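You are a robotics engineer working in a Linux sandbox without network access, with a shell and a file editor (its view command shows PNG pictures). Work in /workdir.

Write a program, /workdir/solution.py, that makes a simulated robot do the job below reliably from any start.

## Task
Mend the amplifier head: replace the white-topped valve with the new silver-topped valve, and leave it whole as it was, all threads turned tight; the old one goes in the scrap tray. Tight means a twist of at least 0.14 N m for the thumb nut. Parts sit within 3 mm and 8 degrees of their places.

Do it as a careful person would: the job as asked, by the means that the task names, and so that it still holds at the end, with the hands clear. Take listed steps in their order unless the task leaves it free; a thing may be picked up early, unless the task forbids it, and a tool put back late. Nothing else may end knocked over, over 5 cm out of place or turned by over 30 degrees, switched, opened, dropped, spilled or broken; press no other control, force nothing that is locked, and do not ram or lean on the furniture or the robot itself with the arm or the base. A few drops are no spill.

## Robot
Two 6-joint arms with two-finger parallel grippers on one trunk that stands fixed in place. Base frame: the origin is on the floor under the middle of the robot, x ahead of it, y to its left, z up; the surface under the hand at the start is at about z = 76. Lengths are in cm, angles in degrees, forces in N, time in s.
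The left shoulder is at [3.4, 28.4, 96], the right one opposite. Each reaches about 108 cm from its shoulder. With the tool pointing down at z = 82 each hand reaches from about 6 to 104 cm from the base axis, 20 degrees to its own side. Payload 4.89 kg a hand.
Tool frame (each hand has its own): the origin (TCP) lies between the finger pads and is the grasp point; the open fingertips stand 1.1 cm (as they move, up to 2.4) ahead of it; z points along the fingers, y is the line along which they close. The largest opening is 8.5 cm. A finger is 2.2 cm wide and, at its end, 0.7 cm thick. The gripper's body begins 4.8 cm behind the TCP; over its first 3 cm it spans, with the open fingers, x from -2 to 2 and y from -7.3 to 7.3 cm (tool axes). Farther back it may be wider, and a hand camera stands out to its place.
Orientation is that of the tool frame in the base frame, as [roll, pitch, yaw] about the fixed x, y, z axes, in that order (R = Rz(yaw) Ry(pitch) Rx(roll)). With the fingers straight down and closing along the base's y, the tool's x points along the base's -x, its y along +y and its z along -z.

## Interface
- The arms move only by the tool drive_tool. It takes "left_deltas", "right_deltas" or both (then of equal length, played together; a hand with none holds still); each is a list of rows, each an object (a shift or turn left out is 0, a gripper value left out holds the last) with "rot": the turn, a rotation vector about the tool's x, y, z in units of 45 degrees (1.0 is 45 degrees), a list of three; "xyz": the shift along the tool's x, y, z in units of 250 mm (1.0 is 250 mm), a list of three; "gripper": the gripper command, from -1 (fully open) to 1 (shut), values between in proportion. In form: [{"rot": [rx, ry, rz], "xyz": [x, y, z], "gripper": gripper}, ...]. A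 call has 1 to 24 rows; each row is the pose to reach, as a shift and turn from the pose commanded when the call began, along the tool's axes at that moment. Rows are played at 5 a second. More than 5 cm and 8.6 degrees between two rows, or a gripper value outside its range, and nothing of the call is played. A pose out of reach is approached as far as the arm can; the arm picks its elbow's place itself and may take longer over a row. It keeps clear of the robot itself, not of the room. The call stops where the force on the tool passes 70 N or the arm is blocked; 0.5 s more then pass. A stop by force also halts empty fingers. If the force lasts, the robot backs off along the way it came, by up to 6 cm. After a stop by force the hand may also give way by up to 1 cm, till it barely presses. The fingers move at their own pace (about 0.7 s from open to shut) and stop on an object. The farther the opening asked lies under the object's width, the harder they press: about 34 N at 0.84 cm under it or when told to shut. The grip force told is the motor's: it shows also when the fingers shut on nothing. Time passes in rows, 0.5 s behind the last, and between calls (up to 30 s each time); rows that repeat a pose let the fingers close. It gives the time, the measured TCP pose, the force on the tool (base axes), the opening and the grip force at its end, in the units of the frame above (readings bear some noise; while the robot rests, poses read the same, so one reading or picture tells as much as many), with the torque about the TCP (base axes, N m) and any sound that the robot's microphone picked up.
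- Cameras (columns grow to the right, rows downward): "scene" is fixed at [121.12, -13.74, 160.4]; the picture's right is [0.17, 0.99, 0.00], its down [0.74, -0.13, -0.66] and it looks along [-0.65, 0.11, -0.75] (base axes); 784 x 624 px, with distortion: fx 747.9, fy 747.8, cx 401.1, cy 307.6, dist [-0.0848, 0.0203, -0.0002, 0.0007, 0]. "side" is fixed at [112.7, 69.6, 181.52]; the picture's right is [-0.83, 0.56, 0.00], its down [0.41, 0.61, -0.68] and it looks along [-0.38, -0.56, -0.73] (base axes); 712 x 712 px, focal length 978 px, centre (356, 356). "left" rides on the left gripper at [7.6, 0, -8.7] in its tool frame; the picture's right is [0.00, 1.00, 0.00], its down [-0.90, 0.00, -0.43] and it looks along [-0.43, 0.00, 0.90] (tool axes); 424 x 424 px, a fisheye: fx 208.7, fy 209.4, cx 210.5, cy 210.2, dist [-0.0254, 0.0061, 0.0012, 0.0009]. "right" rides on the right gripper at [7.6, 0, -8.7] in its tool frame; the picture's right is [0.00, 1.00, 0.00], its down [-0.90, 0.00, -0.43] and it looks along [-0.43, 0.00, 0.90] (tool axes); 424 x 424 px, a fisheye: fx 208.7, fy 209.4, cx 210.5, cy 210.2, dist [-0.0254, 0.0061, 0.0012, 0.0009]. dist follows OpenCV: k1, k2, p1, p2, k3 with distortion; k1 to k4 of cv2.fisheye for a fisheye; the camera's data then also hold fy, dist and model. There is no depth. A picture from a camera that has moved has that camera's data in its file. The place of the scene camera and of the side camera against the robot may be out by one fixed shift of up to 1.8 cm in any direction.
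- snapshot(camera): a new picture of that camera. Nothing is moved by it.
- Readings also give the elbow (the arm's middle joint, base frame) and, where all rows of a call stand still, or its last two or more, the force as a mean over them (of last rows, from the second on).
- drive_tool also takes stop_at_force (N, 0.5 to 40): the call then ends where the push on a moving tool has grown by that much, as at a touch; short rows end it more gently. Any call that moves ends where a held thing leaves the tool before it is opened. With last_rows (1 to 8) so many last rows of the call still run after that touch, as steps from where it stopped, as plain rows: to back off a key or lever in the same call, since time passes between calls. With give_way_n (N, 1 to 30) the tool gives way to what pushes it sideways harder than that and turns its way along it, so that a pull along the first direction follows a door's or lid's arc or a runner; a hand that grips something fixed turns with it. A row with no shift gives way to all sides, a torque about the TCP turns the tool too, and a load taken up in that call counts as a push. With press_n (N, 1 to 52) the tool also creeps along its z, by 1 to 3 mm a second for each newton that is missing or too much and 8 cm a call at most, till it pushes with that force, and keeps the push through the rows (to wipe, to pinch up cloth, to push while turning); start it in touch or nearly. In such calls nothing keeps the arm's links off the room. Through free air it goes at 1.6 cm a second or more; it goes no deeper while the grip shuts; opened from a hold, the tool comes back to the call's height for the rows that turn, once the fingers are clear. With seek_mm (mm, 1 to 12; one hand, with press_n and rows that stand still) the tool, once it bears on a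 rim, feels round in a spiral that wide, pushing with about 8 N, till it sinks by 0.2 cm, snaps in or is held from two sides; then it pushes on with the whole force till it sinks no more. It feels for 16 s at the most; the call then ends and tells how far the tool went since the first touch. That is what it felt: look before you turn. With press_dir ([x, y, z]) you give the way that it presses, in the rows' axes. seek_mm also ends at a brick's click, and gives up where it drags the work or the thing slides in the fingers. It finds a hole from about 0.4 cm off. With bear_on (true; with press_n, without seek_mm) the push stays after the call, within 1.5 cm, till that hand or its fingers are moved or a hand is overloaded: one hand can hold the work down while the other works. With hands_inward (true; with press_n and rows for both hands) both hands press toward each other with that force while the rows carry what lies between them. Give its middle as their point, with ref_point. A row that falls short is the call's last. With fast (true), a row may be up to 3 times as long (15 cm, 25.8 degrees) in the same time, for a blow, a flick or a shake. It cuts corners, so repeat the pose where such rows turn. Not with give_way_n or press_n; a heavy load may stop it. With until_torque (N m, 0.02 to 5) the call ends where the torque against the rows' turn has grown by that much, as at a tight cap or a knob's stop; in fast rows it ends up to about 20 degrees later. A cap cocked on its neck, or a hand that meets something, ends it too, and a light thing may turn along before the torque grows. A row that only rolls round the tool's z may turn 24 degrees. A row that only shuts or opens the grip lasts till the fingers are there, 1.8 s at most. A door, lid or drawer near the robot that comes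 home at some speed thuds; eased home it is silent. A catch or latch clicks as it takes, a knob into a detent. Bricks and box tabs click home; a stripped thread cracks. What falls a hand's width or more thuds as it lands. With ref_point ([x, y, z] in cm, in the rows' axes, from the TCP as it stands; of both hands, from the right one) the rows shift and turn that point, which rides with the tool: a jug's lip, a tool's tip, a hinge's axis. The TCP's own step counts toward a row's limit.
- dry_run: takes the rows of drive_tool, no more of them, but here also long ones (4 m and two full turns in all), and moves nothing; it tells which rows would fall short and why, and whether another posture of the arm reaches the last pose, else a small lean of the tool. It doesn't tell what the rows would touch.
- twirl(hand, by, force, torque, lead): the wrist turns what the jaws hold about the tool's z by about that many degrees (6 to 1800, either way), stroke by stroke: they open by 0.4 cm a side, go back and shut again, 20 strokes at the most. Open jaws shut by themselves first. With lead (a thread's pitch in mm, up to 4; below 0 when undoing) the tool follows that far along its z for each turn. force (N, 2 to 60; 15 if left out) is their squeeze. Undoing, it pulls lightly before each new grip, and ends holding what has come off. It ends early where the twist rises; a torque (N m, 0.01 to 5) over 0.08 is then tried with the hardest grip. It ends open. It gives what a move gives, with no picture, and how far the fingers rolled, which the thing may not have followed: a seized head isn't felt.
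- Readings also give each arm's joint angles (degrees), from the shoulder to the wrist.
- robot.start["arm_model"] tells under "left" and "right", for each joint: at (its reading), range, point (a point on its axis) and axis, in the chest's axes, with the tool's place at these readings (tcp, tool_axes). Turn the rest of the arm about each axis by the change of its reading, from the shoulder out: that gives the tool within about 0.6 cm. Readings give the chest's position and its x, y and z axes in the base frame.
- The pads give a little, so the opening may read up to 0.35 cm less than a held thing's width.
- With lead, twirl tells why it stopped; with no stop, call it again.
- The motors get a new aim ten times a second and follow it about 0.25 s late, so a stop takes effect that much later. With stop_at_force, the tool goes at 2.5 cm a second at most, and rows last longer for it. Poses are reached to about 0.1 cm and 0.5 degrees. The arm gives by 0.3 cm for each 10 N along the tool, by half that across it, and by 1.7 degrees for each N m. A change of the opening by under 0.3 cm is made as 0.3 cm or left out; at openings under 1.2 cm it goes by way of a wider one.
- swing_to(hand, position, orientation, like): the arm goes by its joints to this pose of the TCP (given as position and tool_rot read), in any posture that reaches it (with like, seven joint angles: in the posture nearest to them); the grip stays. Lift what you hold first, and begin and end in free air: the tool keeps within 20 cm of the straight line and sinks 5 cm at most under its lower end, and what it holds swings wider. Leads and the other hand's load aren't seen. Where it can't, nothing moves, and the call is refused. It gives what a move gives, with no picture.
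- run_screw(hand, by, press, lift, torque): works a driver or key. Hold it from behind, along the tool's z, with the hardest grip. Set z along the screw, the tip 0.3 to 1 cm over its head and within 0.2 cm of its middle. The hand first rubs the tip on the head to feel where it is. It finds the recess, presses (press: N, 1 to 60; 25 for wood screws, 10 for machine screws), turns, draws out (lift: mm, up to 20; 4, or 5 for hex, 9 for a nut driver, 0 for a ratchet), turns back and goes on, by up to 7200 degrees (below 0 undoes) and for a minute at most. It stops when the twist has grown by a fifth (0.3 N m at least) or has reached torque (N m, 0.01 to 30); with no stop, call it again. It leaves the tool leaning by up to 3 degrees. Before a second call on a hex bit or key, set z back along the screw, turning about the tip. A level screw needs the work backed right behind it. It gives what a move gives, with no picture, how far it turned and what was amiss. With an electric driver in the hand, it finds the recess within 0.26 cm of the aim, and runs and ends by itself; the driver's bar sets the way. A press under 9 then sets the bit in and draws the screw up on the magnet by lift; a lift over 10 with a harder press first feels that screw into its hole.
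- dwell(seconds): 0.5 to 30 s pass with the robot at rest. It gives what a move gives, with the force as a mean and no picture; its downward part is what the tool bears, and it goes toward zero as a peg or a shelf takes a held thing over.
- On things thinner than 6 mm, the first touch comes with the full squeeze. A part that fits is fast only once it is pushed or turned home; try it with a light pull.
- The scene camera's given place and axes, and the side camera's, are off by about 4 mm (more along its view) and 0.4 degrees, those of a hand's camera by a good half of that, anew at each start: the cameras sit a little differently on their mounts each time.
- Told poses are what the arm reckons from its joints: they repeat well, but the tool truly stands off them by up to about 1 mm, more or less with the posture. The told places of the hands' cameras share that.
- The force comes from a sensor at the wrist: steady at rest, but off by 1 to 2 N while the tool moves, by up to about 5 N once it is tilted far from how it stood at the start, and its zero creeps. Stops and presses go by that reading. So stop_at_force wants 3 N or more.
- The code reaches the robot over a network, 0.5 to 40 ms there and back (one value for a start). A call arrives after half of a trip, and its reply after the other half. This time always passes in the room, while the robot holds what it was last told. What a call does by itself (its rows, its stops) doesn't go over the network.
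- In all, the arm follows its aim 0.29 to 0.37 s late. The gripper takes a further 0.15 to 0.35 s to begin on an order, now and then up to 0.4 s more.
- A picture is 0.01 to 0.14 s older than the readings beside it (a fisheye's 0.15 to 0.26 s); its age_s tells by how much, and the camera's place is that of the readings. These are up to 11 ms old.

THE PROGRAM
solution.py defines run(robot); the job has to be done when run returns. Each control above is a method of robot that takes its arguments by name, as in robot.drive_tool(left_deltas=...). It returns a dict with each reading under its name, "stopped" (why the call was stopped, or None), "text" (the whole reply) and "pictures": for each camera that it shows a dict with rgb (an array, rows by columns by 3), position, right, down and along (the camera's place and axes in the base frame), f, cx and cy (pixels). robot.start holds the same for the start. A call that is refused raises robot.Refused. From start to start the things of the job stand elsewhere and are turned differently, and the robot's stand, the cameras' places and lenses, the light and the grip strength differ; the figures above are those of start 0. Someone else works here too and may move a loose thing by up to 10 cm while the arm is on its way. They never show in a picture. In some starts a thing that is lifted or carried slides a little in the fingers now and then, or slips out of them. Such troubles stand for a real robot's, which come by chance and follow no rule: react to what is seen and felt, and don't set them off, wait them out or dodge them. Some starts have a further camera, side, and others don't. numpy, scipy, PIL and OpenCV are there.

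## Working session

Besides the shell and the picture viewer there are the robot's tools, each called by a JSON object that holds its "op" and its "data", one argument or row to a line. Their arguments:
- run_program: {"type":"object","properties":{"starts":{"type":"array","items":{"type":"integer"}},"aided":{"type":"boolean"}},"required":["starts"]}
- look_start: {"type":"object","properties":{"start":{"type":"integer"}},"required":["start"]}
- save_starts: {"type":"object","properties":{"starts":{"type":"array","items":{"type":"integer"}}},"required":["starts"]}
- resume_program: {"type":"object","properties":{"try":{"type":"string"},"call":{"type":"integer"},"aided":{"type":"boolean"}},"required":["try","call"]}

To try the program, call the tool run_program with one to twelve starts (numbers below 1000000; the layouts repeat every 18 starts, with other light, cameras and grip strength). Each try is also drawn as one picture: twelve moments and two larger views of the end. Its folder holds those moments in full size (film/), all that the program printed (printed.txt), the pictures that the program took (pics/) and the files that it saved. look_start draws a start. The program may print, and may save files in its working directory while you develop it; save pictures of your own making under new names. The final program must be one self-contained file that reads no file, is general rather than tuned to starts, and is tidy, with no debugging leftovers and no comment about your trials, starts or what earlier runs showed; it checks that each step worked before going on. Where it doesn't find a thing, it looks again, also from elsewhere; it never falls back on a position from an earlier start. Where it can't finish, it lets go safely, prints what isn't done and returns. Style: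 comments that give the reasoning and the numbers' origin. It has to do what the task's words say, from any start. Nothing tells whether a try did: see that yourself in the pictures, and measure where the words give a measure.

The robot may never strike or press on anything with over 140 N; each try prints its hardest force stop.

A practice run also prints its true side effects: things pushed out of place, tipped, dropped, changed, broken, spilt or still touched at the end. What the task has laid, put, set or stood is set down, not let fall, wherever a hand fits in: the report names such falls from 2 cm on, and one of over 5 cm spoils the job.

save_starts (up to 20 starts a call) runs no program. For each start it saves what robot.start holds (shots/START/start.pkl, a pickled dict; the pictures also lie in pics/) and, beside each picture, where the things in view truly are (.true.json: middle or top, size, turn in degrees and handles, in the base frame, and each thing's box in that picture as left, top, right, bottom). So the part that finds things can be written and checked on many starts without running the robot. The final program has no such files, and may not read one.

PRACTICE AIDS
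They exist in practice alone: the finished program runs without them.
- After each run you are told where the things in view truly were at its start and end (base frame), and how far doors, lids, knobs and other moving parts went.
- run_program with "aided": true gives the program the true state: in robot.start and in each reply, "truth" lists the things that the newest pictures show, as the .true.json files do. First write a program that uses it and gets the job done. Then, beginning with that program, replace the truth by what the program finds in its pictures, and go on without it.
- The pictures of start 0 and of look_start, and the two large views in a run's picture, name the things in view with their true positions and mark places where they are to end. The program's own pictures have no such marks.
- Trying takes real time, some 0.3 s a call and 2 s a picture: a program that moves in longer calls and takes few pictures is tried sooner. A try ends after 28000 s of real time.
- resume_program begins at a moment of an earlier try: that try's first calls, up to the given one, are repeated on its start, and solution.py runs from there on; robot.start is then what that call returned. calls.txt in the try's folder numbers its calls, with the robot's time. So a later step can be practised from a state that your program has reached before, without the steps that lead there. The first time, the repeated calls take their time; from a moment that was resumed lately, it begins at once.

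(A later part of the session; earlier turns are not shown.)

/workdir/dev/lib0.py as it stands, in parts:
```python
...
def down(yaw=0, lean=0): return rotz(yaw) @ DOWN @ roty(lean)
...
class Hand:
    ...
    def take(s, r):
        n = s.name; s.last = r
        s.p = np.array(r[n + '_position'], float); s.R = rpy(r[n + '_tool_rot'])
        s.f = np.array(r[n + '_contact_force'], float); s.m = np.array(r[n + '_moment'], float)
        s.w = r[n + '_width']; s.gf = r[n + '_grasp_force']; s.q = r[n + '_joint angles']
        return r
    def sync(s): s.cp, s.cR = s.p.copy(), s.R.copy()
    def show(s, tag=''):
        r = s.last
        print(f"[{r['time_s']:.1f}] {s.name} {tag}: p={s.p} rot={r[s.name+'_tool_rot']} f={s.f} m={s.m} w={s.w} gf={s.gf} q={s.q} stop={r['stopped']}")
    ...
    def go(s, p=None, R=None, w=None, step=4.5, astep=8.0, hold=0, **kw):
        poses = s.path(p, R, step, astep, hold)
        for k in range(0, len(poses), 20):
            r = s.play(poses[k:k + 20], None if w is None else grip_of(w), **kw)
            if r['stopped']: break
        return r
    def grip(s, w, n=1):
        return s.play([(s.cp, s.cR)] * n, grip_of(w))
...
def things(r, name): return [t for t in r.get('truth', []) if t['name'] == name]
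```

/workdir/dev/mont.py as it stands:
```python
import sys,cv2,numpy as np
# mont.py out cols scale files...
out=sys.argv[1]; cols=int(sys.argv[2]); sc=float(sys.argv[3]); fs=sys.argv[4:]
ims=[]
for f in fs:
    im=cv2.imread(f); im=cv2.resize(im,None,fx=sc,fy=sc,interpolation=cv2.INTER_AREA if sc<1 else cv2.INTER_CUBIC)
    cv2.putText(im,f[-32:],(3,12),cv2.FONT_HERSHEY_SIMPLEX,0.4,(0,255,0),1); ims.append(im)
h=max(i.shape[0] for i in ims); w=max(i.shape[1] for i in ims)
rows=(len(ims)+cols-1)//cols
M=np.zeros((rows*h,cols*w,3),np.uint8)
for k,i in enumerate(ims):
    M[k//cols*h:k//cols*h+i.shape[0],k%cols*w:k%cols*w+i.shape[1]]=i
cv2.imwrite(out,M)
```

```bash
cd /workdir; grep -E '^\[|^\{|stopped|rolled' runs/003_start0/printed.txt | cut -c1-330; cat runs/003_start0/calls.txt | tail -12;  python3 dev/mont.py dev/m1.png 3 1.2 $(ls runs/003_start0/pics/*right.png | tail -5)
```

```text
[6.1] right touch 8.5: p=[ 57.99 -14.94  77.03] rot=[180.0, -0.1, 179.9] f=[0.3 0.2 0.2] m=[ 0.02  0.06 -0.01] w=8.53 gf=0.8 q=[14.3, 32.3, 0.0, 109.2, 141.4, 90.0, 14.3] stop=stopped in row 13 (right hand): the force on the tool changed by as much as was asked; the commanded pose now lies on the row's line, as far along as the 
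[0.51, -0.03, -0.17] [ 57.99 -14.94  77.04]
[11.3] right touch 6.0: p=[ 57.98 -15.07  77.84] rot=[180.0, -0.1, 179.9] f=[0.6 0.3 0.8] m=[-0.03  0.12  0.  ] w=6.04 gf=0.0 q=[14.1, 31.3, 0.0, 109.2, 140.4, 90.0, 14.2] stop=stopped in row 10 (right hand): the force on the tool changed by as much as was asked; the commanded pose now lies on the row's line, as far along as the
[0.53, -0.06, 0.56] [ 57.98 -15.06  77.84]
[16.1] right touch 3.2: p=[ 58.   -14.98  78.29] rot=[-179.9, 0.4, -179.6] f=[0.8 0.5 0.2] m=[-0.04  0.1   0.  ] w=3.25 gf=0.0 q=[14.3, 30.8, 0.0, 109.3, 140.4, 90.1, 13.9] stop=stopped in row 8 (right hand): the force on the tool changed by as much as was asked; the commanded pose now lies on the row's line, as far along as the
[0.64, 0.33, 0.17] [ 58.   -14.97  78.29]
[20.9] right touch 2.2: p=[ 58.05 -14.98  78.35] rot=[180.0, -0.1, 179.9] f=[0.8 0.2 0.9] m=[-0.02  0.08  0.  ] w=2.2 gf=0.1 q=[14.2, 30.9, 0.0, 108.9, 139.6, 90.0, 14.3] stop=stopped in row 8 (right hand): the force on the tool changed by as much as was asked; the commanded pose now lies on the row's line, as far along as the t
[0.58, 0.31, 0.59] [ 58.05 -14.98  78.35]
[25.7] right touch 0.0: p=[ 57.99 -14.97  78.36] rot=[180.0, -0.1, 179.9] f=[-0.2  0.6  0.6] m=[-0.07 -0.04 -0.01] w=0.0 gf=25.4 q=[14.2, 30.8, 0.0, 109.0, 139.7, 90.0, 14.3] stop=stopped in row 8 (right hand): the force on the tool changed by as much as was asked; the commanded pose now lies on the row's line, as far along as t
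[-0.1, 0.35, 0.26] [ 57.99 -14.97  78.36]
[31.4] right at nut: p=[73.44 -5.43 91.6 ] rot=[179.9, 0.1, 179.9] f=[ 0.8  0.2 -0.4] m=[-0.02  0.11 -0.01] w=4.53 gf=0.1 q=[18.4, 41.5, 0.0, 66.4, 108.1, 90.0, 18.5] stop=None
[99.1] right twirl: p=[73.45 -5.38 91.79] rot=[179.8, 0.2, -10.1] f=[ 0.3 -0.2 -0.5] m=[ 0.05  0.05 -0.01] w=3.29 gf=0.0 q=[18.5, 41.7, 0.0, 65.6, 107.1, 90.1, -151.4] stop=None
fingers rolled: -890.0
{'stopped': None, 'time_s': 99.1, 'fingers rolled': -890.0, 'strokes': 6}
[{'name': 'thumb nut', 'centre': [73.5, 5.4, 89.5], 'size': [2.2, 2.2, 1.1], 'yaw': -90.0, 'tilt': 0, 'foot_top_z': [89.0, 90.1]}, {'name': 'thumb nut', 'centre': [73.5, -5.4, 89.8], 'size': [2.2, 2.2, 1.1], 'yaw': 80.0, 'tilt': 0, 'foot_top_z': [89.2, 90.3]}]
[174.0] right twirl: p=[73.44 -5.4  92.12] rot=[-179.8, -0.5, -10.4] f=[0.  0.1 0.5] m=[ 0.    0.05 -0.01] w=3.29 gf=0.0 q=[18.5, 41.1, 0.0, 66.4, 108.1, 90.1, -151.2] stop=None
fingers rolled: -900.0
{'stopped': None, 'time_s': 174.0, 'fingers rolled': -900.0, 'strokes': 6}
[{'name': 'thumb nut', 'centre': [73.5, 5.4, 89.5], 'size': [2.2, 2.2, 1.1], 'yaw': -90.0, 'tilt': 0, 'foot_top_z': [89.0, 90.1]}, {'name': 'thumb nut', 'centre': [73.5, -5.4, 90.0], 'size': [2.2, 2.2, 1.1], 'yaw': -100.0, 'tilt': 0, 'foot_top_z': [89.5, 90.6]}]
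[219.7] right twirl: p=[73.4  -5.34 92.69] rot=[-179.4, -0.7, -10.4] f=[ 0.8 -0.6 -0.7] m=[ 0.09  0.13 -0.01] w=2.2 gf=33.5 q=[18.4, 40.6, 0.0, 66.4, 107.9, 89.8, -151.2] stop=it has come off its thread and is still held
fingers rolled: -540.0
stopped: it has come off its thread and is still held
{'stopped': 'it has come off its thread and is still held', 'time_s': 219.7, 'fingers rolled': -540.0, 'strokes': 4}
[{'name': 'thumb nut', 'centre': [73.5, 5.4, 89.5], 'size': [2.2, 2.2, 1.1], 'yaw': -90.0, 'tilt': 0, 'foot_top_z': [89.0, 90.1]}, {'name': 'thumb nut', 'centre': [73.5, -5.4, 90.7], 'size': [2.2, 2.2, 1.1], 'yaw': 79.0, 'tilt': 2, 'foot_top_z': [90.1, 91.2]}]
14 25.7 s drive_tool
15 26.7 s dwell
16 28.3 s drive_tool
17 29.9 s drive_tool
18 31.4 s drive_tool
19 31.4 s snapshot
20 99.1 s twirl
21 99.1 s snapshot
22 174.0 s twirl
23 174.1 s snapshot
24 219.7 s twirl
25 219.7 s snapshot
```

View /workdir/dev/m1.png

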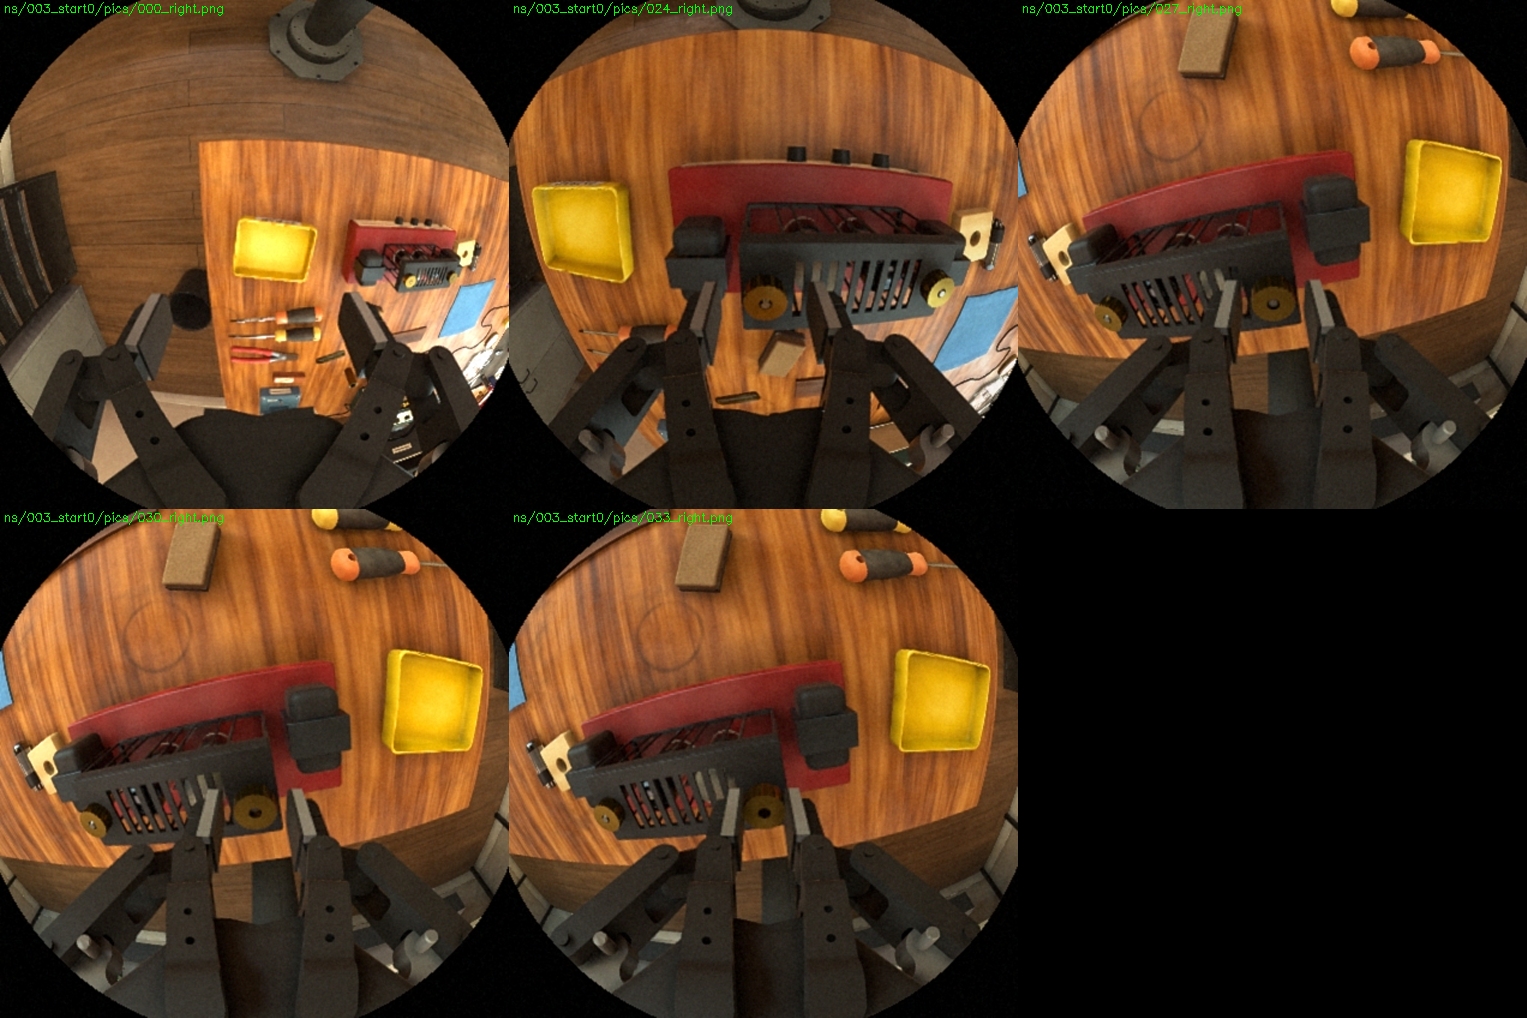

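```bash
cd /workdir; grep -m1 'touch 8.5' runs/003_start0/printed.txt; cat > dev/e3.py <<'E'
def run(robot):
    np.set_printoptions(precision=2, suppress=True, linewidth=200)
    L, R = Hand(robot, 'left'), Hand(robot, 'right')
    t0=time.time()
    def park(xy):
        R.go(R.cp+[0,0,4], step=1); R.show('up')
        robot.snapshot(camera='right')
        R.go([xy[0], xy[1], 97], down(0)); R.show('over')
        R.go([xy[0], xy[1], 80]); 
        R.go([xy[0], xy[1], 77.5], step=0.3, stop_at_force=3); R.show('down')
        R.grip(4.0); R.go(R.cp+[0,0,3], hold=2); r=robot.snapshot(camera='right'); print(things(r,'thumb nut'))
        R.go(R.cp+[0,0,17])
    park([60,-12])
    R.go([73.5, 5.4, 98], down(0))
    R.go([73.5, 5.4, 91.6], hold=2); R.show('at nut')
    print('t',time.time()-t0)
    for k in range(4):
        r = R.take(robot.twirl(hand='right', by=-1800, lead=-1.0, force=15)); R.sync(); R.show('twirl')
        print({k:v for k,v in r.items() if k not in ('text','truth','pictures') and not k.startswith(('left','right_','chest'))})
        print('t',time.time()-t0)
        if R.w < 2.4: break
    park([60,-17])
    R.go([73.5,0,96], down(0), w=8.5, hold=2); robot.snapshot(camera='right')
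    R.go([73.5,0,96], down(90), w=8.5, hold=2); robot.snapshot(camera='right')
    R.go([73.5,0,89.5], hold=2); robot.snapshot(camera='right')
    R.grip(5.0, 2); R.show('cage grip'); robot.snapshot(camera='right')
    R.go(R.cp+[0,0,3], step=0.5, hold=2); R.show('cage up'); r=robot.snapshot(camera='right'); print(things(r,'valve cage'))
    R.go(R.cp+[0,0,8], step=1, hold=2); R.show('cage up'); r=robot.snapshot(camera='right'); print(things(r,'valve cage'))
    R.go([60,0,100.5]); R.go([60,0,86]); R.go([60,0,83], step=0.3, stop_at_force=4); R.show('cage down')
    R.grip(8.5); R.go(R.cp+[0,0,4], hold=2); r=robot.snapshot(camera='right'); print(things(r,'valve cage'))
    R.go([60,0,98]); R.go([73.5,-2.2,96], down(0), hold=2); robot.snapshot(camera='right')
    R.go([73.5,-2.2,91], down(0), hold=2); robot.snapshot(camera='right')
    R.go([73.5,-2.2,91], down(90), hold=2); robot.snapshot(camera='right')
    R.go([73.5,-2.2,86.5], w=5.0, hold=2); robot.snapshot(camera='right')
    R.show('at valve')
    print('t',time.time()-t0)
E
cat dev/lib0.py dev/e3.py > solution.py
```

```text
[6.1] right touch 8.5: p=[ 57.99 -14.94  77.03] rot=[180.0, -0.1, 179.9] f=[0.3 0.2 0.2] m=[ 0.02  0.06 -0.01] w=8.53 gf=0.8 q=[14.3, 32.3, 0.0, 109.2, 141.4, 90.0, 14.3] stop=stopped in row 13 (right hand): the force on the tool changed by as much as was asked; the commanded pose now lies on the row's line, as far along as the tool got
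```

{"op": "resume_program", "data": {
  "try": "003_start0",
  "call": 24,
  "aided": true
}}

```text
start 0: the program ran to its end; ended at 462 s after 52 calls; force stops 0; side effects: none; picture: runs/004_start0/film.png
truly, at the start (base frame, cm): valve cage middle [73.5, 0.0, 85.0], turned -90.0 degrees; silver-topped valve middle [73.5, 2.2, 84.2], turned -90.0 degrees; silver-topped valve middle [75.7, 27.7, 77.5], turned -65.0 degrees; thumb nut middle [73.5, 5.4, 89.5], turned -90.0 degrees; thumb nut middle [73.5, -5.4, 89.5], turned -90.0 degrees; white-topped valve middle [73.5, -2.2, 84.2], turned -90.0 degrees; scrap top [73.6, -27.0, 76.4], turned -98.0 degrees; scrap tray middle [73.6, -27.0, 77.4], turned -98.0 degrees; valve holder middle [74.7, 22.4, 77.0], turned -80.0 degrees; amp head middle [72.8, 0.0, 83.1], turned -90.0 degrees; cross screwdriver middle [90.0, -26.0, 77.5], turned -82.0 degrees
truly, at the end (base frame, cm): valve cage middle [60.1, 0.0, 80.0], turned -90.0 degrees; silver-topped valve middle [73.5, 2.2, 84.2], turned -90.0 degrees; silver-topped valve middle [75.7, 27.7, 77.5], turned -65.0 degrees; thumb nut middle [60.1, -17.1, 76.5], turned 91.0 degrees; thumb nut middle [60.1, -12.0, 76.5], turned -90.0 degrees; white-topped valve middle [73.5, -2.2, 84.2], turned -90.0 degrees; scrap top [73.6, -27.0, 76.4], turned -98.0 degrees; amp head middle [72.8, 0.0, 83.1], turned -90.0 degrees; sanding block middle [92.0, -3.0, 77.3], turned -20.0 degrees; valve holder middle [74.7, 22.4, 77.0], turned -80.0 degrees; scrap tray middle [73.6, -27.0, 77.4], turned -98.0 degrees; cross screwdriver middle [90.0, -26.0, 77.5], turned -82.0 degrees; rosewood blank middle [102.0, 10.0, 76.3], turned -87.0 degrees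; flat screwdriver middle [95.5, -26.0, 77.5], turned -86.0 degrees; brass control plate middle [106.0, -10.0, 76.1], turned -70.0 degrees; brass slide middle [113.0, -3.0, 79.0], turned -90.0 degrees
lled': -540.0, 'strokes': 4}
t 238.93613457679749
[416.1] right up: p=[73.49  5.45 96.76] rot=[179.0, 0.8, -0.5] f=[-0.4 -0.6 -1.1] m=[ 0.1  -0.04  0.  ] w=2.2 gf=32.9 q=[25.9, 50.5, 0.0, 42.2, 91.5, 90.6, -153.6] stop=None
[422.0] right over: p=[ 60.07 -17.02  96.98] rot=[-180.0, 0.0, -179.5] f=[-0.4 -0.1 -0.6] m=[ 0.03 -0.02 -0.02] w=2.2 gf=33.6 q=[11.8, 16.5, 0.0, 97.0, 113.5, 90.0, 11.3] stop=None
[425.3] right down: p=[ 60.02 -17.07  78.76] rot=[180.0, 0.0, -180.0] f=[ 0.  -0.3  0.4] m=[0.06 0.   0.  ] w=2.2 gf=33.6 q=[11.8, 31.2, 0.0, 107.4, 138.6, 90.0, 11.8] stop=stopped in row 7 (right hand): the force on the tool changed by as much as was asked; the commanded pose now lies on the row's line, as far along as the tool got
[{'name': 'thumb nut', 'centre': [60.1, -17.1, 76.5], 'size': [2.2, 2.2, 1.1], 'yaw': 91.0, 'tilt': 0, 'foot_top_z': [76.0, 77.1]}, {'name': 'thumb nut', 'centre': [60.1, -12.0, 76.5], 'size': [2.2, 2.2, 1.1], 'yaw': -90.0, 'tilt': 0, 'foot_top_z': [76.0, 77.1]}]
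[438.4] right cage grip: p=[73.49  0.08 89.48] rot=[-180.0, -0.1, -89.9] f=[-0.3 -0.2  0. ] m=[ 0.17 -0.02  0.02] w=5.61 gf=20.3 q=[22.3, 46.7, 0.0, 60.3, 107.0, 90.1, -67.9] stop=None
[440.7] right cage up: p=[73.48  0.07 92.49] rot=[-180.0, -0.1, -89.9] f=[-0.2 -0.2 -2.3] m=[ 0.08 -0.02 -0.02] w=5.61 gf=20.2 q=[22.3, 45.4, 0.0, 58.0, 103.4, 90.1, -67.9] stop=None
[{'name': 'valve cage', 'centre': [73.5, 0.0, 88.0], 'size': [13.4, 5.6, 8.0], 'yaw': -90.0, 'tilt': 0, 'foot_top_z': [84.0, 92.0]}]
[443.3] right cage up: p=[ 73.5    0.08 100.48] rot=[-180.0, -0.1, -89.9] f=[-0.4 -0.4 -2.3] m=[ 0.08 -0.01 -0.02] w=5.61 gf=20.0 q=[22.3, 43.5, 0.0, 49.6, 93.1, 90.1, -67.9] stop=None
[{'name': 'valve cage', 'centre': [73.5, 0.0, 96.0], 'size': [13.4, 5.6, 8.0], 'yaw': -90.0, 'tilt': 0, 'foot_top_z': [92.0, 100.0]}]
[448.0] right cage down: p=[60.03  0.06 84.49] rot=[-180.0, -0.1, -89.9] f=[-0.4  0.1  0.3] m=[-0.16  0.05 -0.02] w=5.61 gf=19.9 q=[26.6, 35.5, 0.0, 88.5, 124.0, 90.1, -63.5] stop=stopped in row 7 (right hand): the force on the tool changed by as much as was asked; the commanded pose now lies on the row's line, as far along as the tool got
[{'name': 'valve cage', 'centre': [60.1, 0.0, 80.0], 'size': [13.4, 5.6, 8.0], 'yaw': -90.0, 'tilt': 0, 'foot_top_z': [76.0, 84.0]}]
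[461.5] right at valve: p=[73.46 -2.23 86.45] rot=[179.9, 0.0, -90.0] f=[-0.1 -0.3 -0.3] m=[ 0.06  0.02 -0.03] w=5.05 gf=0.1 q=[20.7, 46.5, 0.0, 65.4, 111.8, 89.9, -69.3] stop=None
t 290.8547480106354
```

```bash
cd /workdir; grep -E '^\[|^\{|^t ' runs/004_start0/printed.txt | cut -c1-250 | head -22; ls runs/004_start0/pics/*right.png | wc -l;  python3 dev/mont.py dev/m1.png 4 1.0 $(ls runs/004_start0/pics/*right.png | tail -15)
```

```text
[221.1] right up: p=[73.37 -5.35 96.72] rot=[-179.4, -0.7, -10.4] f=[ 0.2 -0.3 -0.3] m=[ 0.06  0.05 -0.03] w=2.2 gf=33.5 q=[18.4, 39.1, 0.0, 63.0, 103.0, 89.8, -151.2] stop=None
[226.8] right over: p=[ 60.02 -12.03  96.96] rot=[180.0, 0.0, -179.7] f=[ 0.6 -0.6  0.1] m=[ 0.12  0.12 -0.01] w=2.2 gf=33.6 q=[16.5, 19.3, 0.0, 93.1, 112.4, 90.0, 16.2] stop=None
[230.2] right down: p=[ 60.05 -11.97  78.62] rot=[-180.0, 0.0, -179.6] f=[ 0.4 -0.1  1.2] m=[0.07 0.03 0.01] w=2.2 gf=33.2 q=[16.5, 33.6, 0.0, 103.2, 136.8, 90.0, 16.1] stop=stopped in row 7 (right hand): the force on the tool changed by as much as w
[{'name': 'thumb nut', 'centre': [73.5, 5.4, 89.5], 'size': [2.2, 2.2, 1.1], 'yaw': -90.0, 'tilt': 0, 'foot_top_z': [89.0, 90.1]}, {'name': 'thumb nut', 'centre': [60.1, -12.0, 76.5], 'size': [2.2, 2.2, 1.1], 'yaw': -90.0, 'tilt': 0, 'foot_top_z': [7
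[239.2] right at nut: p=[73.61  5.28 91.61] rot=[180.0, 0.0, 179.9] f=[ 0.4 -0.7 -0.1] m=[0.12 0.07 0.  ] w=4.0 gf=0.0 q=[25.6, 50.6, 0.0, 49.9, 100.5, 90.0, 25.8] stop=None
t 21.75857377052307
[305.9] right twirl: p=[73.42  5.43 91.93] rot=[-179.5, 0.6, -0.6] f=[-0.2 -0.2 -0.9] m=[ 0.05  0.   -0.02] w=3.29 gf=0.0 q=[25.6, 50.5, 0.0, 49.5, 99.7, 89.3, -153.9] stop=None
{'stopped': None, 'time_s': 305.9, 'fingers rolled': -900.0, 'strokes': 6}
t 113.30741000175476
[369.5] right twirl: p=[73.5   5.44 92.13] rot=[179.6, 0.8, -0.3] f=[-0.5 -0.4 -0.3] m=[ 0.11 -0.05 -0.01] w=3.29 gf=0.1 q=[25.8, 51.1, 0.0, 48.0, 98.2, 90.0, -153.9] stop=None
{'stopped': None, 'time_s': 369.5, 'fingers rolled': -720.0, 'strokes': 5}
t 185.4043893814087
[414.6] right twirl: p=[73.47  5.45 92.83] rot=[179.0, 0.8, -0.5] f=[-0.4 -0.3 -0.9] m=[ 0.06 -0.02 -0.04] w=2.2 gf=34.0 q=[25.9, 51.2, 0.0, 46.8, 96.8, 90.6, -153.6] stop=it has come off its thread and is still held
{'stopped': 'it has come off its thread and is still held', 'time_s': 414.6, 'fingers rolled': -540.0, 'strokes': 4}
t 238.93613457679749
[416.1] right up: p=[73.49  5.45 96.76] rot=[179.0, 0.8, -0.5] f=[-0.4 -0.6 -1.1] m=[ 0.1  -0.04  0.  ] w=2.2 gf=32.9 q=[25.9, 50.5, 0.0, 42.2, 91.5, 90.6, -153.6] stop=None
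[422.0] right over: p=[ 60.07 -17.02  96.98] rot=[-180.0, 0.0, -179.5] f=[-0.4 -0.1 -0.6] m=[ 0.03 -0.02 -0.02] w=2.2 gf=33.6 q=[11.8, 16.5, 0.0, 97.0, 113.5, 90.0, 11.3] stop=None
[425.3] right down: p=[ 60.02 -17.07  78.76] rot=[180.0, 0.0, -180.0] f=[ 0.  -0.3  0.4] m=[0.06 0.   0.  ] w=2.2 gf=33.6 q=[11.8, 31.2, 0.0, 107.4, 138.6, 90.0, 11.8] stop=stopped in row 7 (right hand): the force on the tool changed by as much as wa
[{'name': 'thumb nut', 'centre': [60.1, -17.1, 76.5], 'size': [2.2, 2.2, 1.1], 'yaw': 91.0, 'tilt': 0, 'foot_top_z': [76.0, 77.1]}, {'name': 'thumb nut', 'centre': [60.1, -12.0, 76.5], 'size': [2.2, 2.2, 1.1], 'yaw': -90.0, 'tilt': 0, 'foot_top_z': [
[438.4] right cage grip: p=[73.49  0.08 89.48] rot=[-180.0, -0.1, -89.9] f=[-0.3 -0.2  0. ] m=[ 0.17 -0.02  0.02] w=5.61 gf=20.3 q=[22.3, 46.7, 0.0, 60.3, 107.0, 90.1, -67.9] stop=None
[440.7] right cage up: p=[73.48  0.07 92.49] rot=[-180.0, -0.1, -89.9] f=[-0.2 -0.2 -2.3] m=[ 0.08 -0.02 -0.02] w=5.61 gf=20.2 q=[22.3, 45.4, 0.0, 58.0, 103.4, 90.1, -67.9] stop=None
[{'name': 'valve cage', 'centre': [73.5, 0.0, 88.0], 'size': [13.4, 5.6, 8.0], 'yaw': -90.0, 'tilt': 0, 'foot_top_z': [84.0, 92.0]}]
15
```

View /workdir/dev/m1.png

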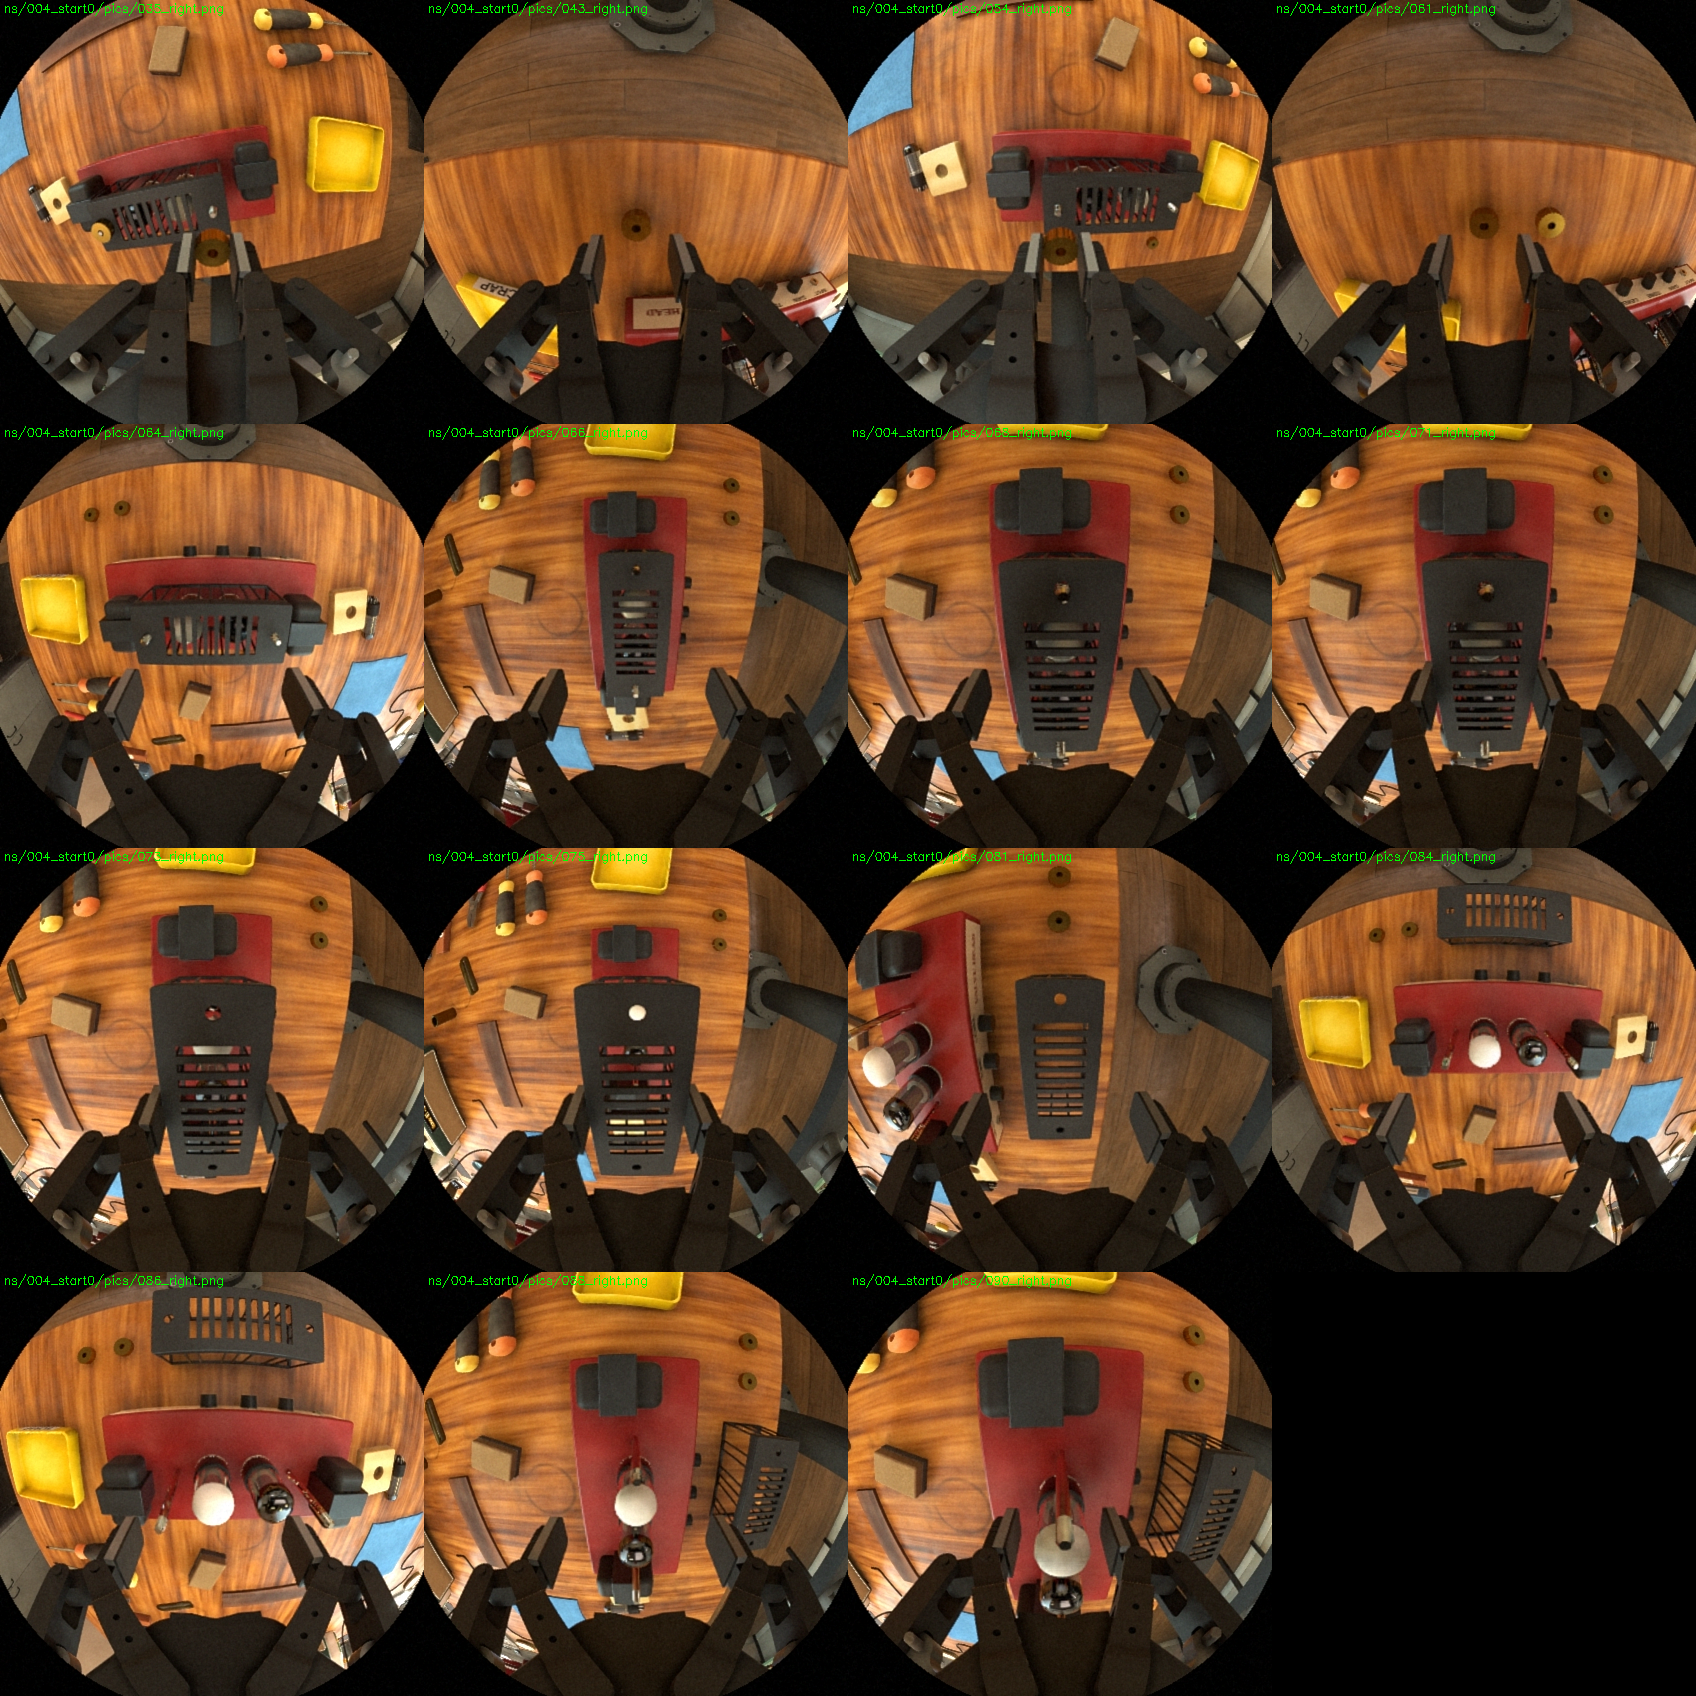

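```bash
cd /workdir; tail -3 runs/004_start0/calls.txt; cat > dev/e4.py <<'E'
def look_at(H, cam_pos, target, up_hint):
    """tool pose that puts the camera at cam_pos looking at target; picture's down is toward -up_hint"""
    a = np.array(target, float) - cam_pos; a /= np.linalg.norm(a)
    d = -np.array(up_hint, float); d -= a * (d @ a); d /= np.linalg.norm(d)
    r = np.cross(d, a)
    Rc = np.column_stack([r, d, a])
    Tc = np.column_stack([[0, 1, 0], [-0.9034, 0, -0.4289], [-0.4289, 0, 0.9034]])
    R = Rc @ Tc.T
    return np.array(cam_pos) - R @ [7.6, 0, -8.7], R
def run(robot):
    np.set_printoptions(precision=2, suppress=True, linewidth=200)
    L, R = Hand(robot, 'left'), Hand(robot, 'right')
    R.go([73.5,-2.2,86.5], down(90), hold=2)
    R.grip(2.2, 2); R.show('grip')
    for k in range(10):
        R.go(R.cp+[0,0,0.2], hold=2); R.show('pull')
    r=robot.snapshot(camera='right'); print(things(r,'white-topped valve'), things(r,'amp head'))
    R.go(R.cp+[0,0,12], step=2); 
    R.go([70,-14,100], hold=2); R.show('aside')
    L.go([73.5,10,100], down(0)); L.go([73.5,8,95], down(0), hold=2); L.snap
    robot.snapshot(camera='left')
    robot.snapshot(camera='side')
    robot.snapshot(camera='scene')
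    L.go([60,25,105])
    R.go([73.5,-2.2,100], hold=2); robot.snapshot(camera='right')
    R.go([73.6,-27,100]); R.go([73.6,-27,84]); R.go([73.6,-27,81], step=0.3, stop_at_force=3); R.show('in tray')
    R.grip(5); R.go(R.cp+[0,0,6], hold=3); r=robot.snapshot(camera='right'); print(things(r,'white-topped valve'))
    R.go([73.5,-27,96], w=0)
    R.go([73.5,-2.2,96], down(0)); 
    R.go([77.5,-2.2,86], hold=2); R.show(); robot.snapshot(camera='right')
    R.go([81.5,-2.2,86], hold=2); R.show(); robot.snapshot(camera='right')
    R.go([83,-2.2,82], hold=2); R.show(); robot.snapshot(camera='right')
    R.go([81.5,-2.2,96], hold=2)
E
cat dev/lib0.py dev/e4.py > solution.py
```

```text
74 460.2 s snapshot
75 461.5 s drive_tool
76 461.5 s snapshot
```

{"op": "resume_program", "data": {
  "try": "004_start0",
  "call": 51,
  "aided": true
}}

```text
start 0: the program ran to its end; ended at 480 s after 38 calls; force stops 0; side effects: va cage is still touched; picture: runs/005_start0/film.png
truly, at the start (base frame, cm): valve cage middle [73.5, 0.0, 85.0], turned -90.0 degrees; silver-topped valve middle [73.5, 2.2, 84.2], turned -90.0 degrees; silver-topped valve middle [75.7, 27.7, 77.5], turned -65.0 degrees; thumb nut middle [73.5, 5.4, 89.5], turned -90.0 degrees; thumb nut middle [73.5, -5.4, 89.5], turned -90.0 degrees; white-topped valve middle [73.5, -2.2, 84.2], turned -90.0 degrees; scrap top [73.6, -27.0, 76.4], turned -98.0 degrees; scrap tray middle [73.6, -27.0, 77.4], turned -98.0 degrees; valve holder middle [74.7, 22.4, 77.0], turned -80.0 degrees; amp head middle [72.8, 0.0, 83.1], turned -90.0 degrees; cross screwdriver middle [90.0, -26.0, 77.5], turned -82.0 degrees
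truly, at the end (base frame, cm): valve cage middle [83.2, -2.3, 94.7], turned 180.0 degrees; silver-topped valve middle [73.5, 2.2, 84.2], turned -90.0 degrees; silver-topped valve middle [75.7, 27.7, 77.5], turned -65.0 degrees; thumb nut middle [60.1, -17.1, 76.5], turned 91.0 degrees; thumb nut middle [60.1, -12.0, 76.5], turned -90.0 degrees; white-topped valve middle [84.3, -2.7, 77.6], turned 110.0 degrees; scrap top [73.6, -27.0, 76.4], turned -98.0 degrees; amp head middle [72.8, 0.0, 83.1], turned -90.0 degrees; sanding block middle [92.2, -3.0, 77.3], turned -20.0 degrees; cross screwdriver middle [90.0, -26.0, 77.5], turned -82.0 degrees; rosewood blank middle [102.0, 10.0, 76.3], turned -87.0 degrees; valve holder middle [74.7, 22.4, 77.0], turned -80.0 degrees; scrap tray middle [73.6, -27.0, 77.4], turned -98.0 degrees; flat screwdriver middle [95.5, -26.0, 77.5], turned -86.0 degrees; brass control plate middle [106.0, -10.0, 76.1], turned -70.0 degrees; brass slide middle [113.0, -3.0, 79.0], turned -90.0 degrees
-2.18 87.5 ] rot=[-180.0, 0.2, -89.6] f=[-0.4 -0.2 -2.3] m=[ 0.   -0.02 -0.01] w=5.55 gf=34.1 q=[20.6, 45.9, 0.0, 64.8, 110.7, 89.8, -69.7] stop=None
[443.8] right pull: p=[73.53 -2.17 87.66] rot=[-180.0, 0.2, -89.6] f=[-0.9 -0.6 -2.1] m=[ 0.09 -0.1  -0.01] w=5.55 gf=34.1 q=[20.6, 45.8, 0.0, 64.7, 110.6, 89.8, -69.7] stop=None
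[445.0] right pull: p=[73.5  -2.2  87.91] rot=[-180.0, 0.2, -89.6] f=[-0.2 -0.1 -2.3] m=[-0.02 -0.02 -0.02] w=5.55 gf=33.4 q=[20.6, 45.7, 0.0, 64.5, 110.3, 89.8, -69.7] stop=None
[446.3] right pull: p=[73.54 -2.2  88.05] rot=[-180.0, 0.2, -89.6] f=[-0.4 -0.1 -2.8] m=[-0.03 -0.02 -0.02] w=5.55 gf=33.2 q=[20.6, 45.6, 0.0, 64.4, 110.1, 89.8, -69.7] stop=None
[447.5] right pull: p=[73.52 -2.19 88.31] rot=[-180.0, 0.2, -89.6] f=[-0.4 -0.1 -2.1] m=[-0.01 -0.02 -0.01] w=5.55 gf=34.2 q=[20.6, 45.5, 0.0, 64.3, 109.8, 89.8, -69.7] stop=None
[448.7] right pull: p=[73.52 -2.19 88.46] rot=[-180.0, 0.2, -89.6] f=[ 0.2 -0.6 -2.8] m=[ 0.07  0.05 -0.02] w=5.55 gf=34.0 q=[20.6, 45.4, 0.0, 64.2, 109.7, 89.8, -69.7] stop=None
[{'name': 'white-topped valve', 'centre': [73.5, -2.2, 84.2], 'size': [3.2, 3.2, 8.0], 'yaw': -90.0, 'tilt': 0, 'foot_top_z': [80.2, 88.2]}] [{'name': 'amp head', 'centre': [72.8, 0.0, 83.1], 'size': [26.0, 12.9, 14.2], 'yaw': -90.0, 'tilt': 0, 'foot_top_z': [76.0, 90.2]}]
[452.2] right aside: p=[ 70.06 -14.02  99.98] rot=[-180.0, 0.2, -89.6] f=[ 0.  -0.1 -2. ] m=[0.   0.03 0.03] w=5.55 gf=34.2 q=[12.5, 28.8, 0.0, 74.6, 103.4, 89.8, -77.9] stop=None
[465.1] right in tray: p=[ 73.85 -27.01  84.15] rot=[-179.9, 0.3, -89.6] f=[ 0.1 -0.3 -2.2] m=[0.04 0.04 0.01] w=5.55 gf=33.8 q=[1.2, 36.8, 0.0, 86.8, 123.7, 89.7, -89.2] stop=stopped in row 2 (right hand): the force on the tool changed by as much as was asked; the commanded pose now lies on the row's line, as far along as the tool got
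[{'name': 'white-topped valve', 'centre': [73.5, -2.2, 84.2], 'size': [3.2, 3.2, 8.0], 'yaw': -90.0, 'tilt': 0, 'foot_top_z': [80.2, 88.2]}]
[474.6] right : p=[77.59 -2.09 86.72] rot=[180.0, 0.7, -179.8] f=[-1.7  1.  12.8] m=[-0.02 -0.14 -0.01] w=5.64 gf=33.7 q=[19.8, 51.4, 0.0, 56.0, 108.1, 90.3, 19.6] stop=None
[475.8] right : p=[81.47 -2.24 86.06] rot=[-180.0, 0.0, -179.9] f=[-1.3 -0.5  1.9] m=[ 0.14  0.   -0.02] w=5.64 gf=33.2 q=[18.7, 57.8, 0.0, 44.5, 102.2, 90.0, 18.6] stop=None
[477.7] right : p=[83.36 -2.03 85.13] rot=[179.3, 0.7, 179.8] f=[ 2.3  0.1 52.3] m=[-0.04  0.64 -0.24] w=6.17 gf=31.4 q=[18.3, 61.3, 0.0, 39.5, 101.6, 89.6, 18.5] stop=None
```

{"op": "resume_program", "data": {
  "try": "004_start0",
  "call": 75,
  "aided": true
}}

```text
start 0: the program ran to its end; ended at 506 s after 38 calls; force stops 0; side effects: none; picture: runs/006_start0/film.png
truly, at the start (base frame, cm): valve cage middle [73.5, 0.0, 85.0], turned -90.0 degrees; silver-topped valve middle [73.5, 2.2, 84.2], turned -90.0 degrees; silver-topped valve middle [75.7, 27.7, 77.5], turned -65.0 degrees; thumb nut middle [73.5, 5.4, 89.5], turned -90.0 degrees; thumb nut middle [73.5, -5.4, 89.5], turned -90.0 degrees; white-topped valve middle [73.5, -2.2, 84.2], turned -90.0 degrees; scrap top [73.6, -27.0, 76.4], turned -98.0 degrees; scrap tray middle [73.6, -27.0, 77.4], turned -98.0 degrees; valve holder middle [74.7, 22.4, 77.0], turned -80.0 degrees; amp head middle [72.8, 0.0, 83.1], turned -90.0 degrees; cross screwdriver middle [90.0, -26.0, 77.5], turned -82.0 degrees
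truly, at the end (base frame, cm): valve cage middle [60.1, 0.0, 80.0], turned -90.0 degrees; silver-topped valve middle [73.5, 2.2, 84.2], turned -90.0 degrees; silver-topped valve middle [75.7, 27.7, 77.5], turned -65.0 degrees; thumb nut middle [60.1, -17.1, 76.5], turned 91.0 degrees; thumb nut middle [60.1, -12.0, 76.5], turned -90.0 degrees; white-topped valve middle [73.7, -27.0, 80.4], turned -90.0 degrees; scrap top [73.6, -27.0, 76.4], turned -98.0 degrees; amp head middle [72.8, 0.0, 83.1], turned -90.0 degrees; sanding block middle [92.0, -3.0, 77.3], turned -20.0 degrees; cross screwdriver middle [90.0, -26.0, 77.5], turned -82.0 degrees; rosewood blank middle [102.0, 10.0, 76.3], turned -87.0 degrees; valve holder middle [74.7, 22.4, 77.0], turned -80.0 degrees; flat screwdriver middle [95.5, -26.0, 77.5], turned -86.0 degrees; scrap tray middle [73.6, -27.0, 77.4], turned -98.0 degrees; brass control plate middle [106.0, -10.0, 76.1], turned -70.0 degrees; brass slide middle [113.0, -3.0, 79.0], turned -90.0 degrees
p=[73.49 -2.23 87.53] rot=[179.8, 0.0, -90.0] f=[-0.6 -0.5 -1.4] m=[ 0.09 -0.09 -0.01] w=2.85 gf=19.2 q=[20.6, 46.0, 0.0, 64.7, 110.5, 89.9, -69.4] stop=None
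[472.2] right pull: p=[73.49 -2.23 87.73] rot=[179.8, 0.0, -90.0] f=[-0.7 -0.4 -1.4] m=[ 0.1  -0.09 -0.01] w=2.85 gf=20.1 q=[20.6, 45.9, 0.0, 64.5, 110.3, 89.9, -69.4] stop=None
[473.5] right pull: p=[73.49 -2.22 87.89] rot=[179.8, 0.0, -90.0] f=[-0.2 -0.7 -0.9] m=[ 0.1  -0.02 -0.03] w=2.85 gf=20.4 q=[20.6, 45.8, 0.0, 64.4, 110.0, 89.9, -69.4] stop=None
[474.7] right pull: p=[73.5  -2.24 88.09] rot=[179.8, 0.0, -90.0] f=[ 0.2 -0.3 -1.7] m=[ 0.06  0.05 -0.03] w=2.85 gf=19.8 q=[20.6, 45.7, 0.0, 64.3, 109.8, 89.9, -69.4] stop=None
[475.9] right pull: p=[73.49 -2.23 88.26] rot=[179.8, 0.0, -90.0] f=[-0.5  0.  -1.9] m=[ 0.02 -0.04 -0.02] w=2.85 gf=19.9 q=[20.6, 45.6, 0.0, 64.2, 109.6, 89.9, -69.4] stop=None
[477.2] right pull: p=[73.49 -2.24 88.54] rot=[179.8, 0.0, -90.0] f=[-0.4  0.1 -0.2] m=[ 0.02 -0.03 -0.03] w=2.85 gf=19.7 q=[20.6, 45.4, 0.0, 64.0, 109.3, 89.9, -69.4] stop=None
[{'name': 'white-topped valve', 'centre': [73.6, -2.2, 86.2], 'size': [3.2, 3.2, 8.0], 'yaw': -90.0, 'tilt': 0, 'foot_top_z': [82.2, 90.2]}] [{'name': 'amp head', 'centre': [72.8, 0.0, 83.1], 'size': [26.0, 12.9, 14.2], 'yaw': -90.0, 'tilt': 0, 'foot_top_z': [76.0, 90.2]}]
[480.7] right aside: p=[ 69.92 -14.03  99.97] rot=[-180.0, 0.1, -90.0] f=[-0.6  0.1 -0.7] m=[ 0.01 -0.05 -0.02] w=2.85 gf=20.1 q=[12.5, 28.6, 0.0, 74.9, 103.5, 89.9, -77.5] stop=None
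[492.6] right in tray: p=[ 73.63 -27.01  82.69] rot=[180.0, 0.1, -90.0] f=[0.2 0.1 1. ] m=[0.02 0.02 0.02] w=2.85 gf=19.9 q=[1.3, 37.7, 0.0, 87.7, 125.5, 89.9, -88.7] stop=stopped in row 7 (right hand): the force on the tool changed by as much as was asked; the commanded pose now lies on the row's line, as far along as the tool got
[{'name': 'white-topped valve', 'centre': [73.7, -27.0, 80.4], 'size': [3.2, 3.2, 8.0], 'yaw': -90.0, 'tilt': 0, 'foot_top_z': [76.4, 84.4]}]
[501.9] right : p=[77.43 -2.22 85.99] rot=[-179.8, 0.0, -179.8] f=[-0.2 -0.5  0.2] m=[ 0.1  -0.02 -0.03] w=0.0 gf=26.9 q=[19.7, 51.8, 0.0, 56.2, 107.9, 90.2, 19.6] stop=None
[503.1] right : p=[81.41 -2.22 85.99] rot=[-179.8, 0.0, -179.8] f=[-0.9 -0.2  0.2] m=[ 0.07 -0.1  -0.02] w=0.0 gf=27.2 q=[18.8, 57.8, 0.0, 44.7, 102.4, 90.2, 18.7] stop=None
[504.4] right : p=[82.96 -2.18 81.96] rot=[-179.8, 0.0, -179.8] f=[ 0.  -0.9 -0.5] m=[0.14 0.01 0.01] w=0.0 gf=27.6 q=[18.5, 62.3, 0.0, 41.9, 104.1, 90.2, 18.3] stop=None
```

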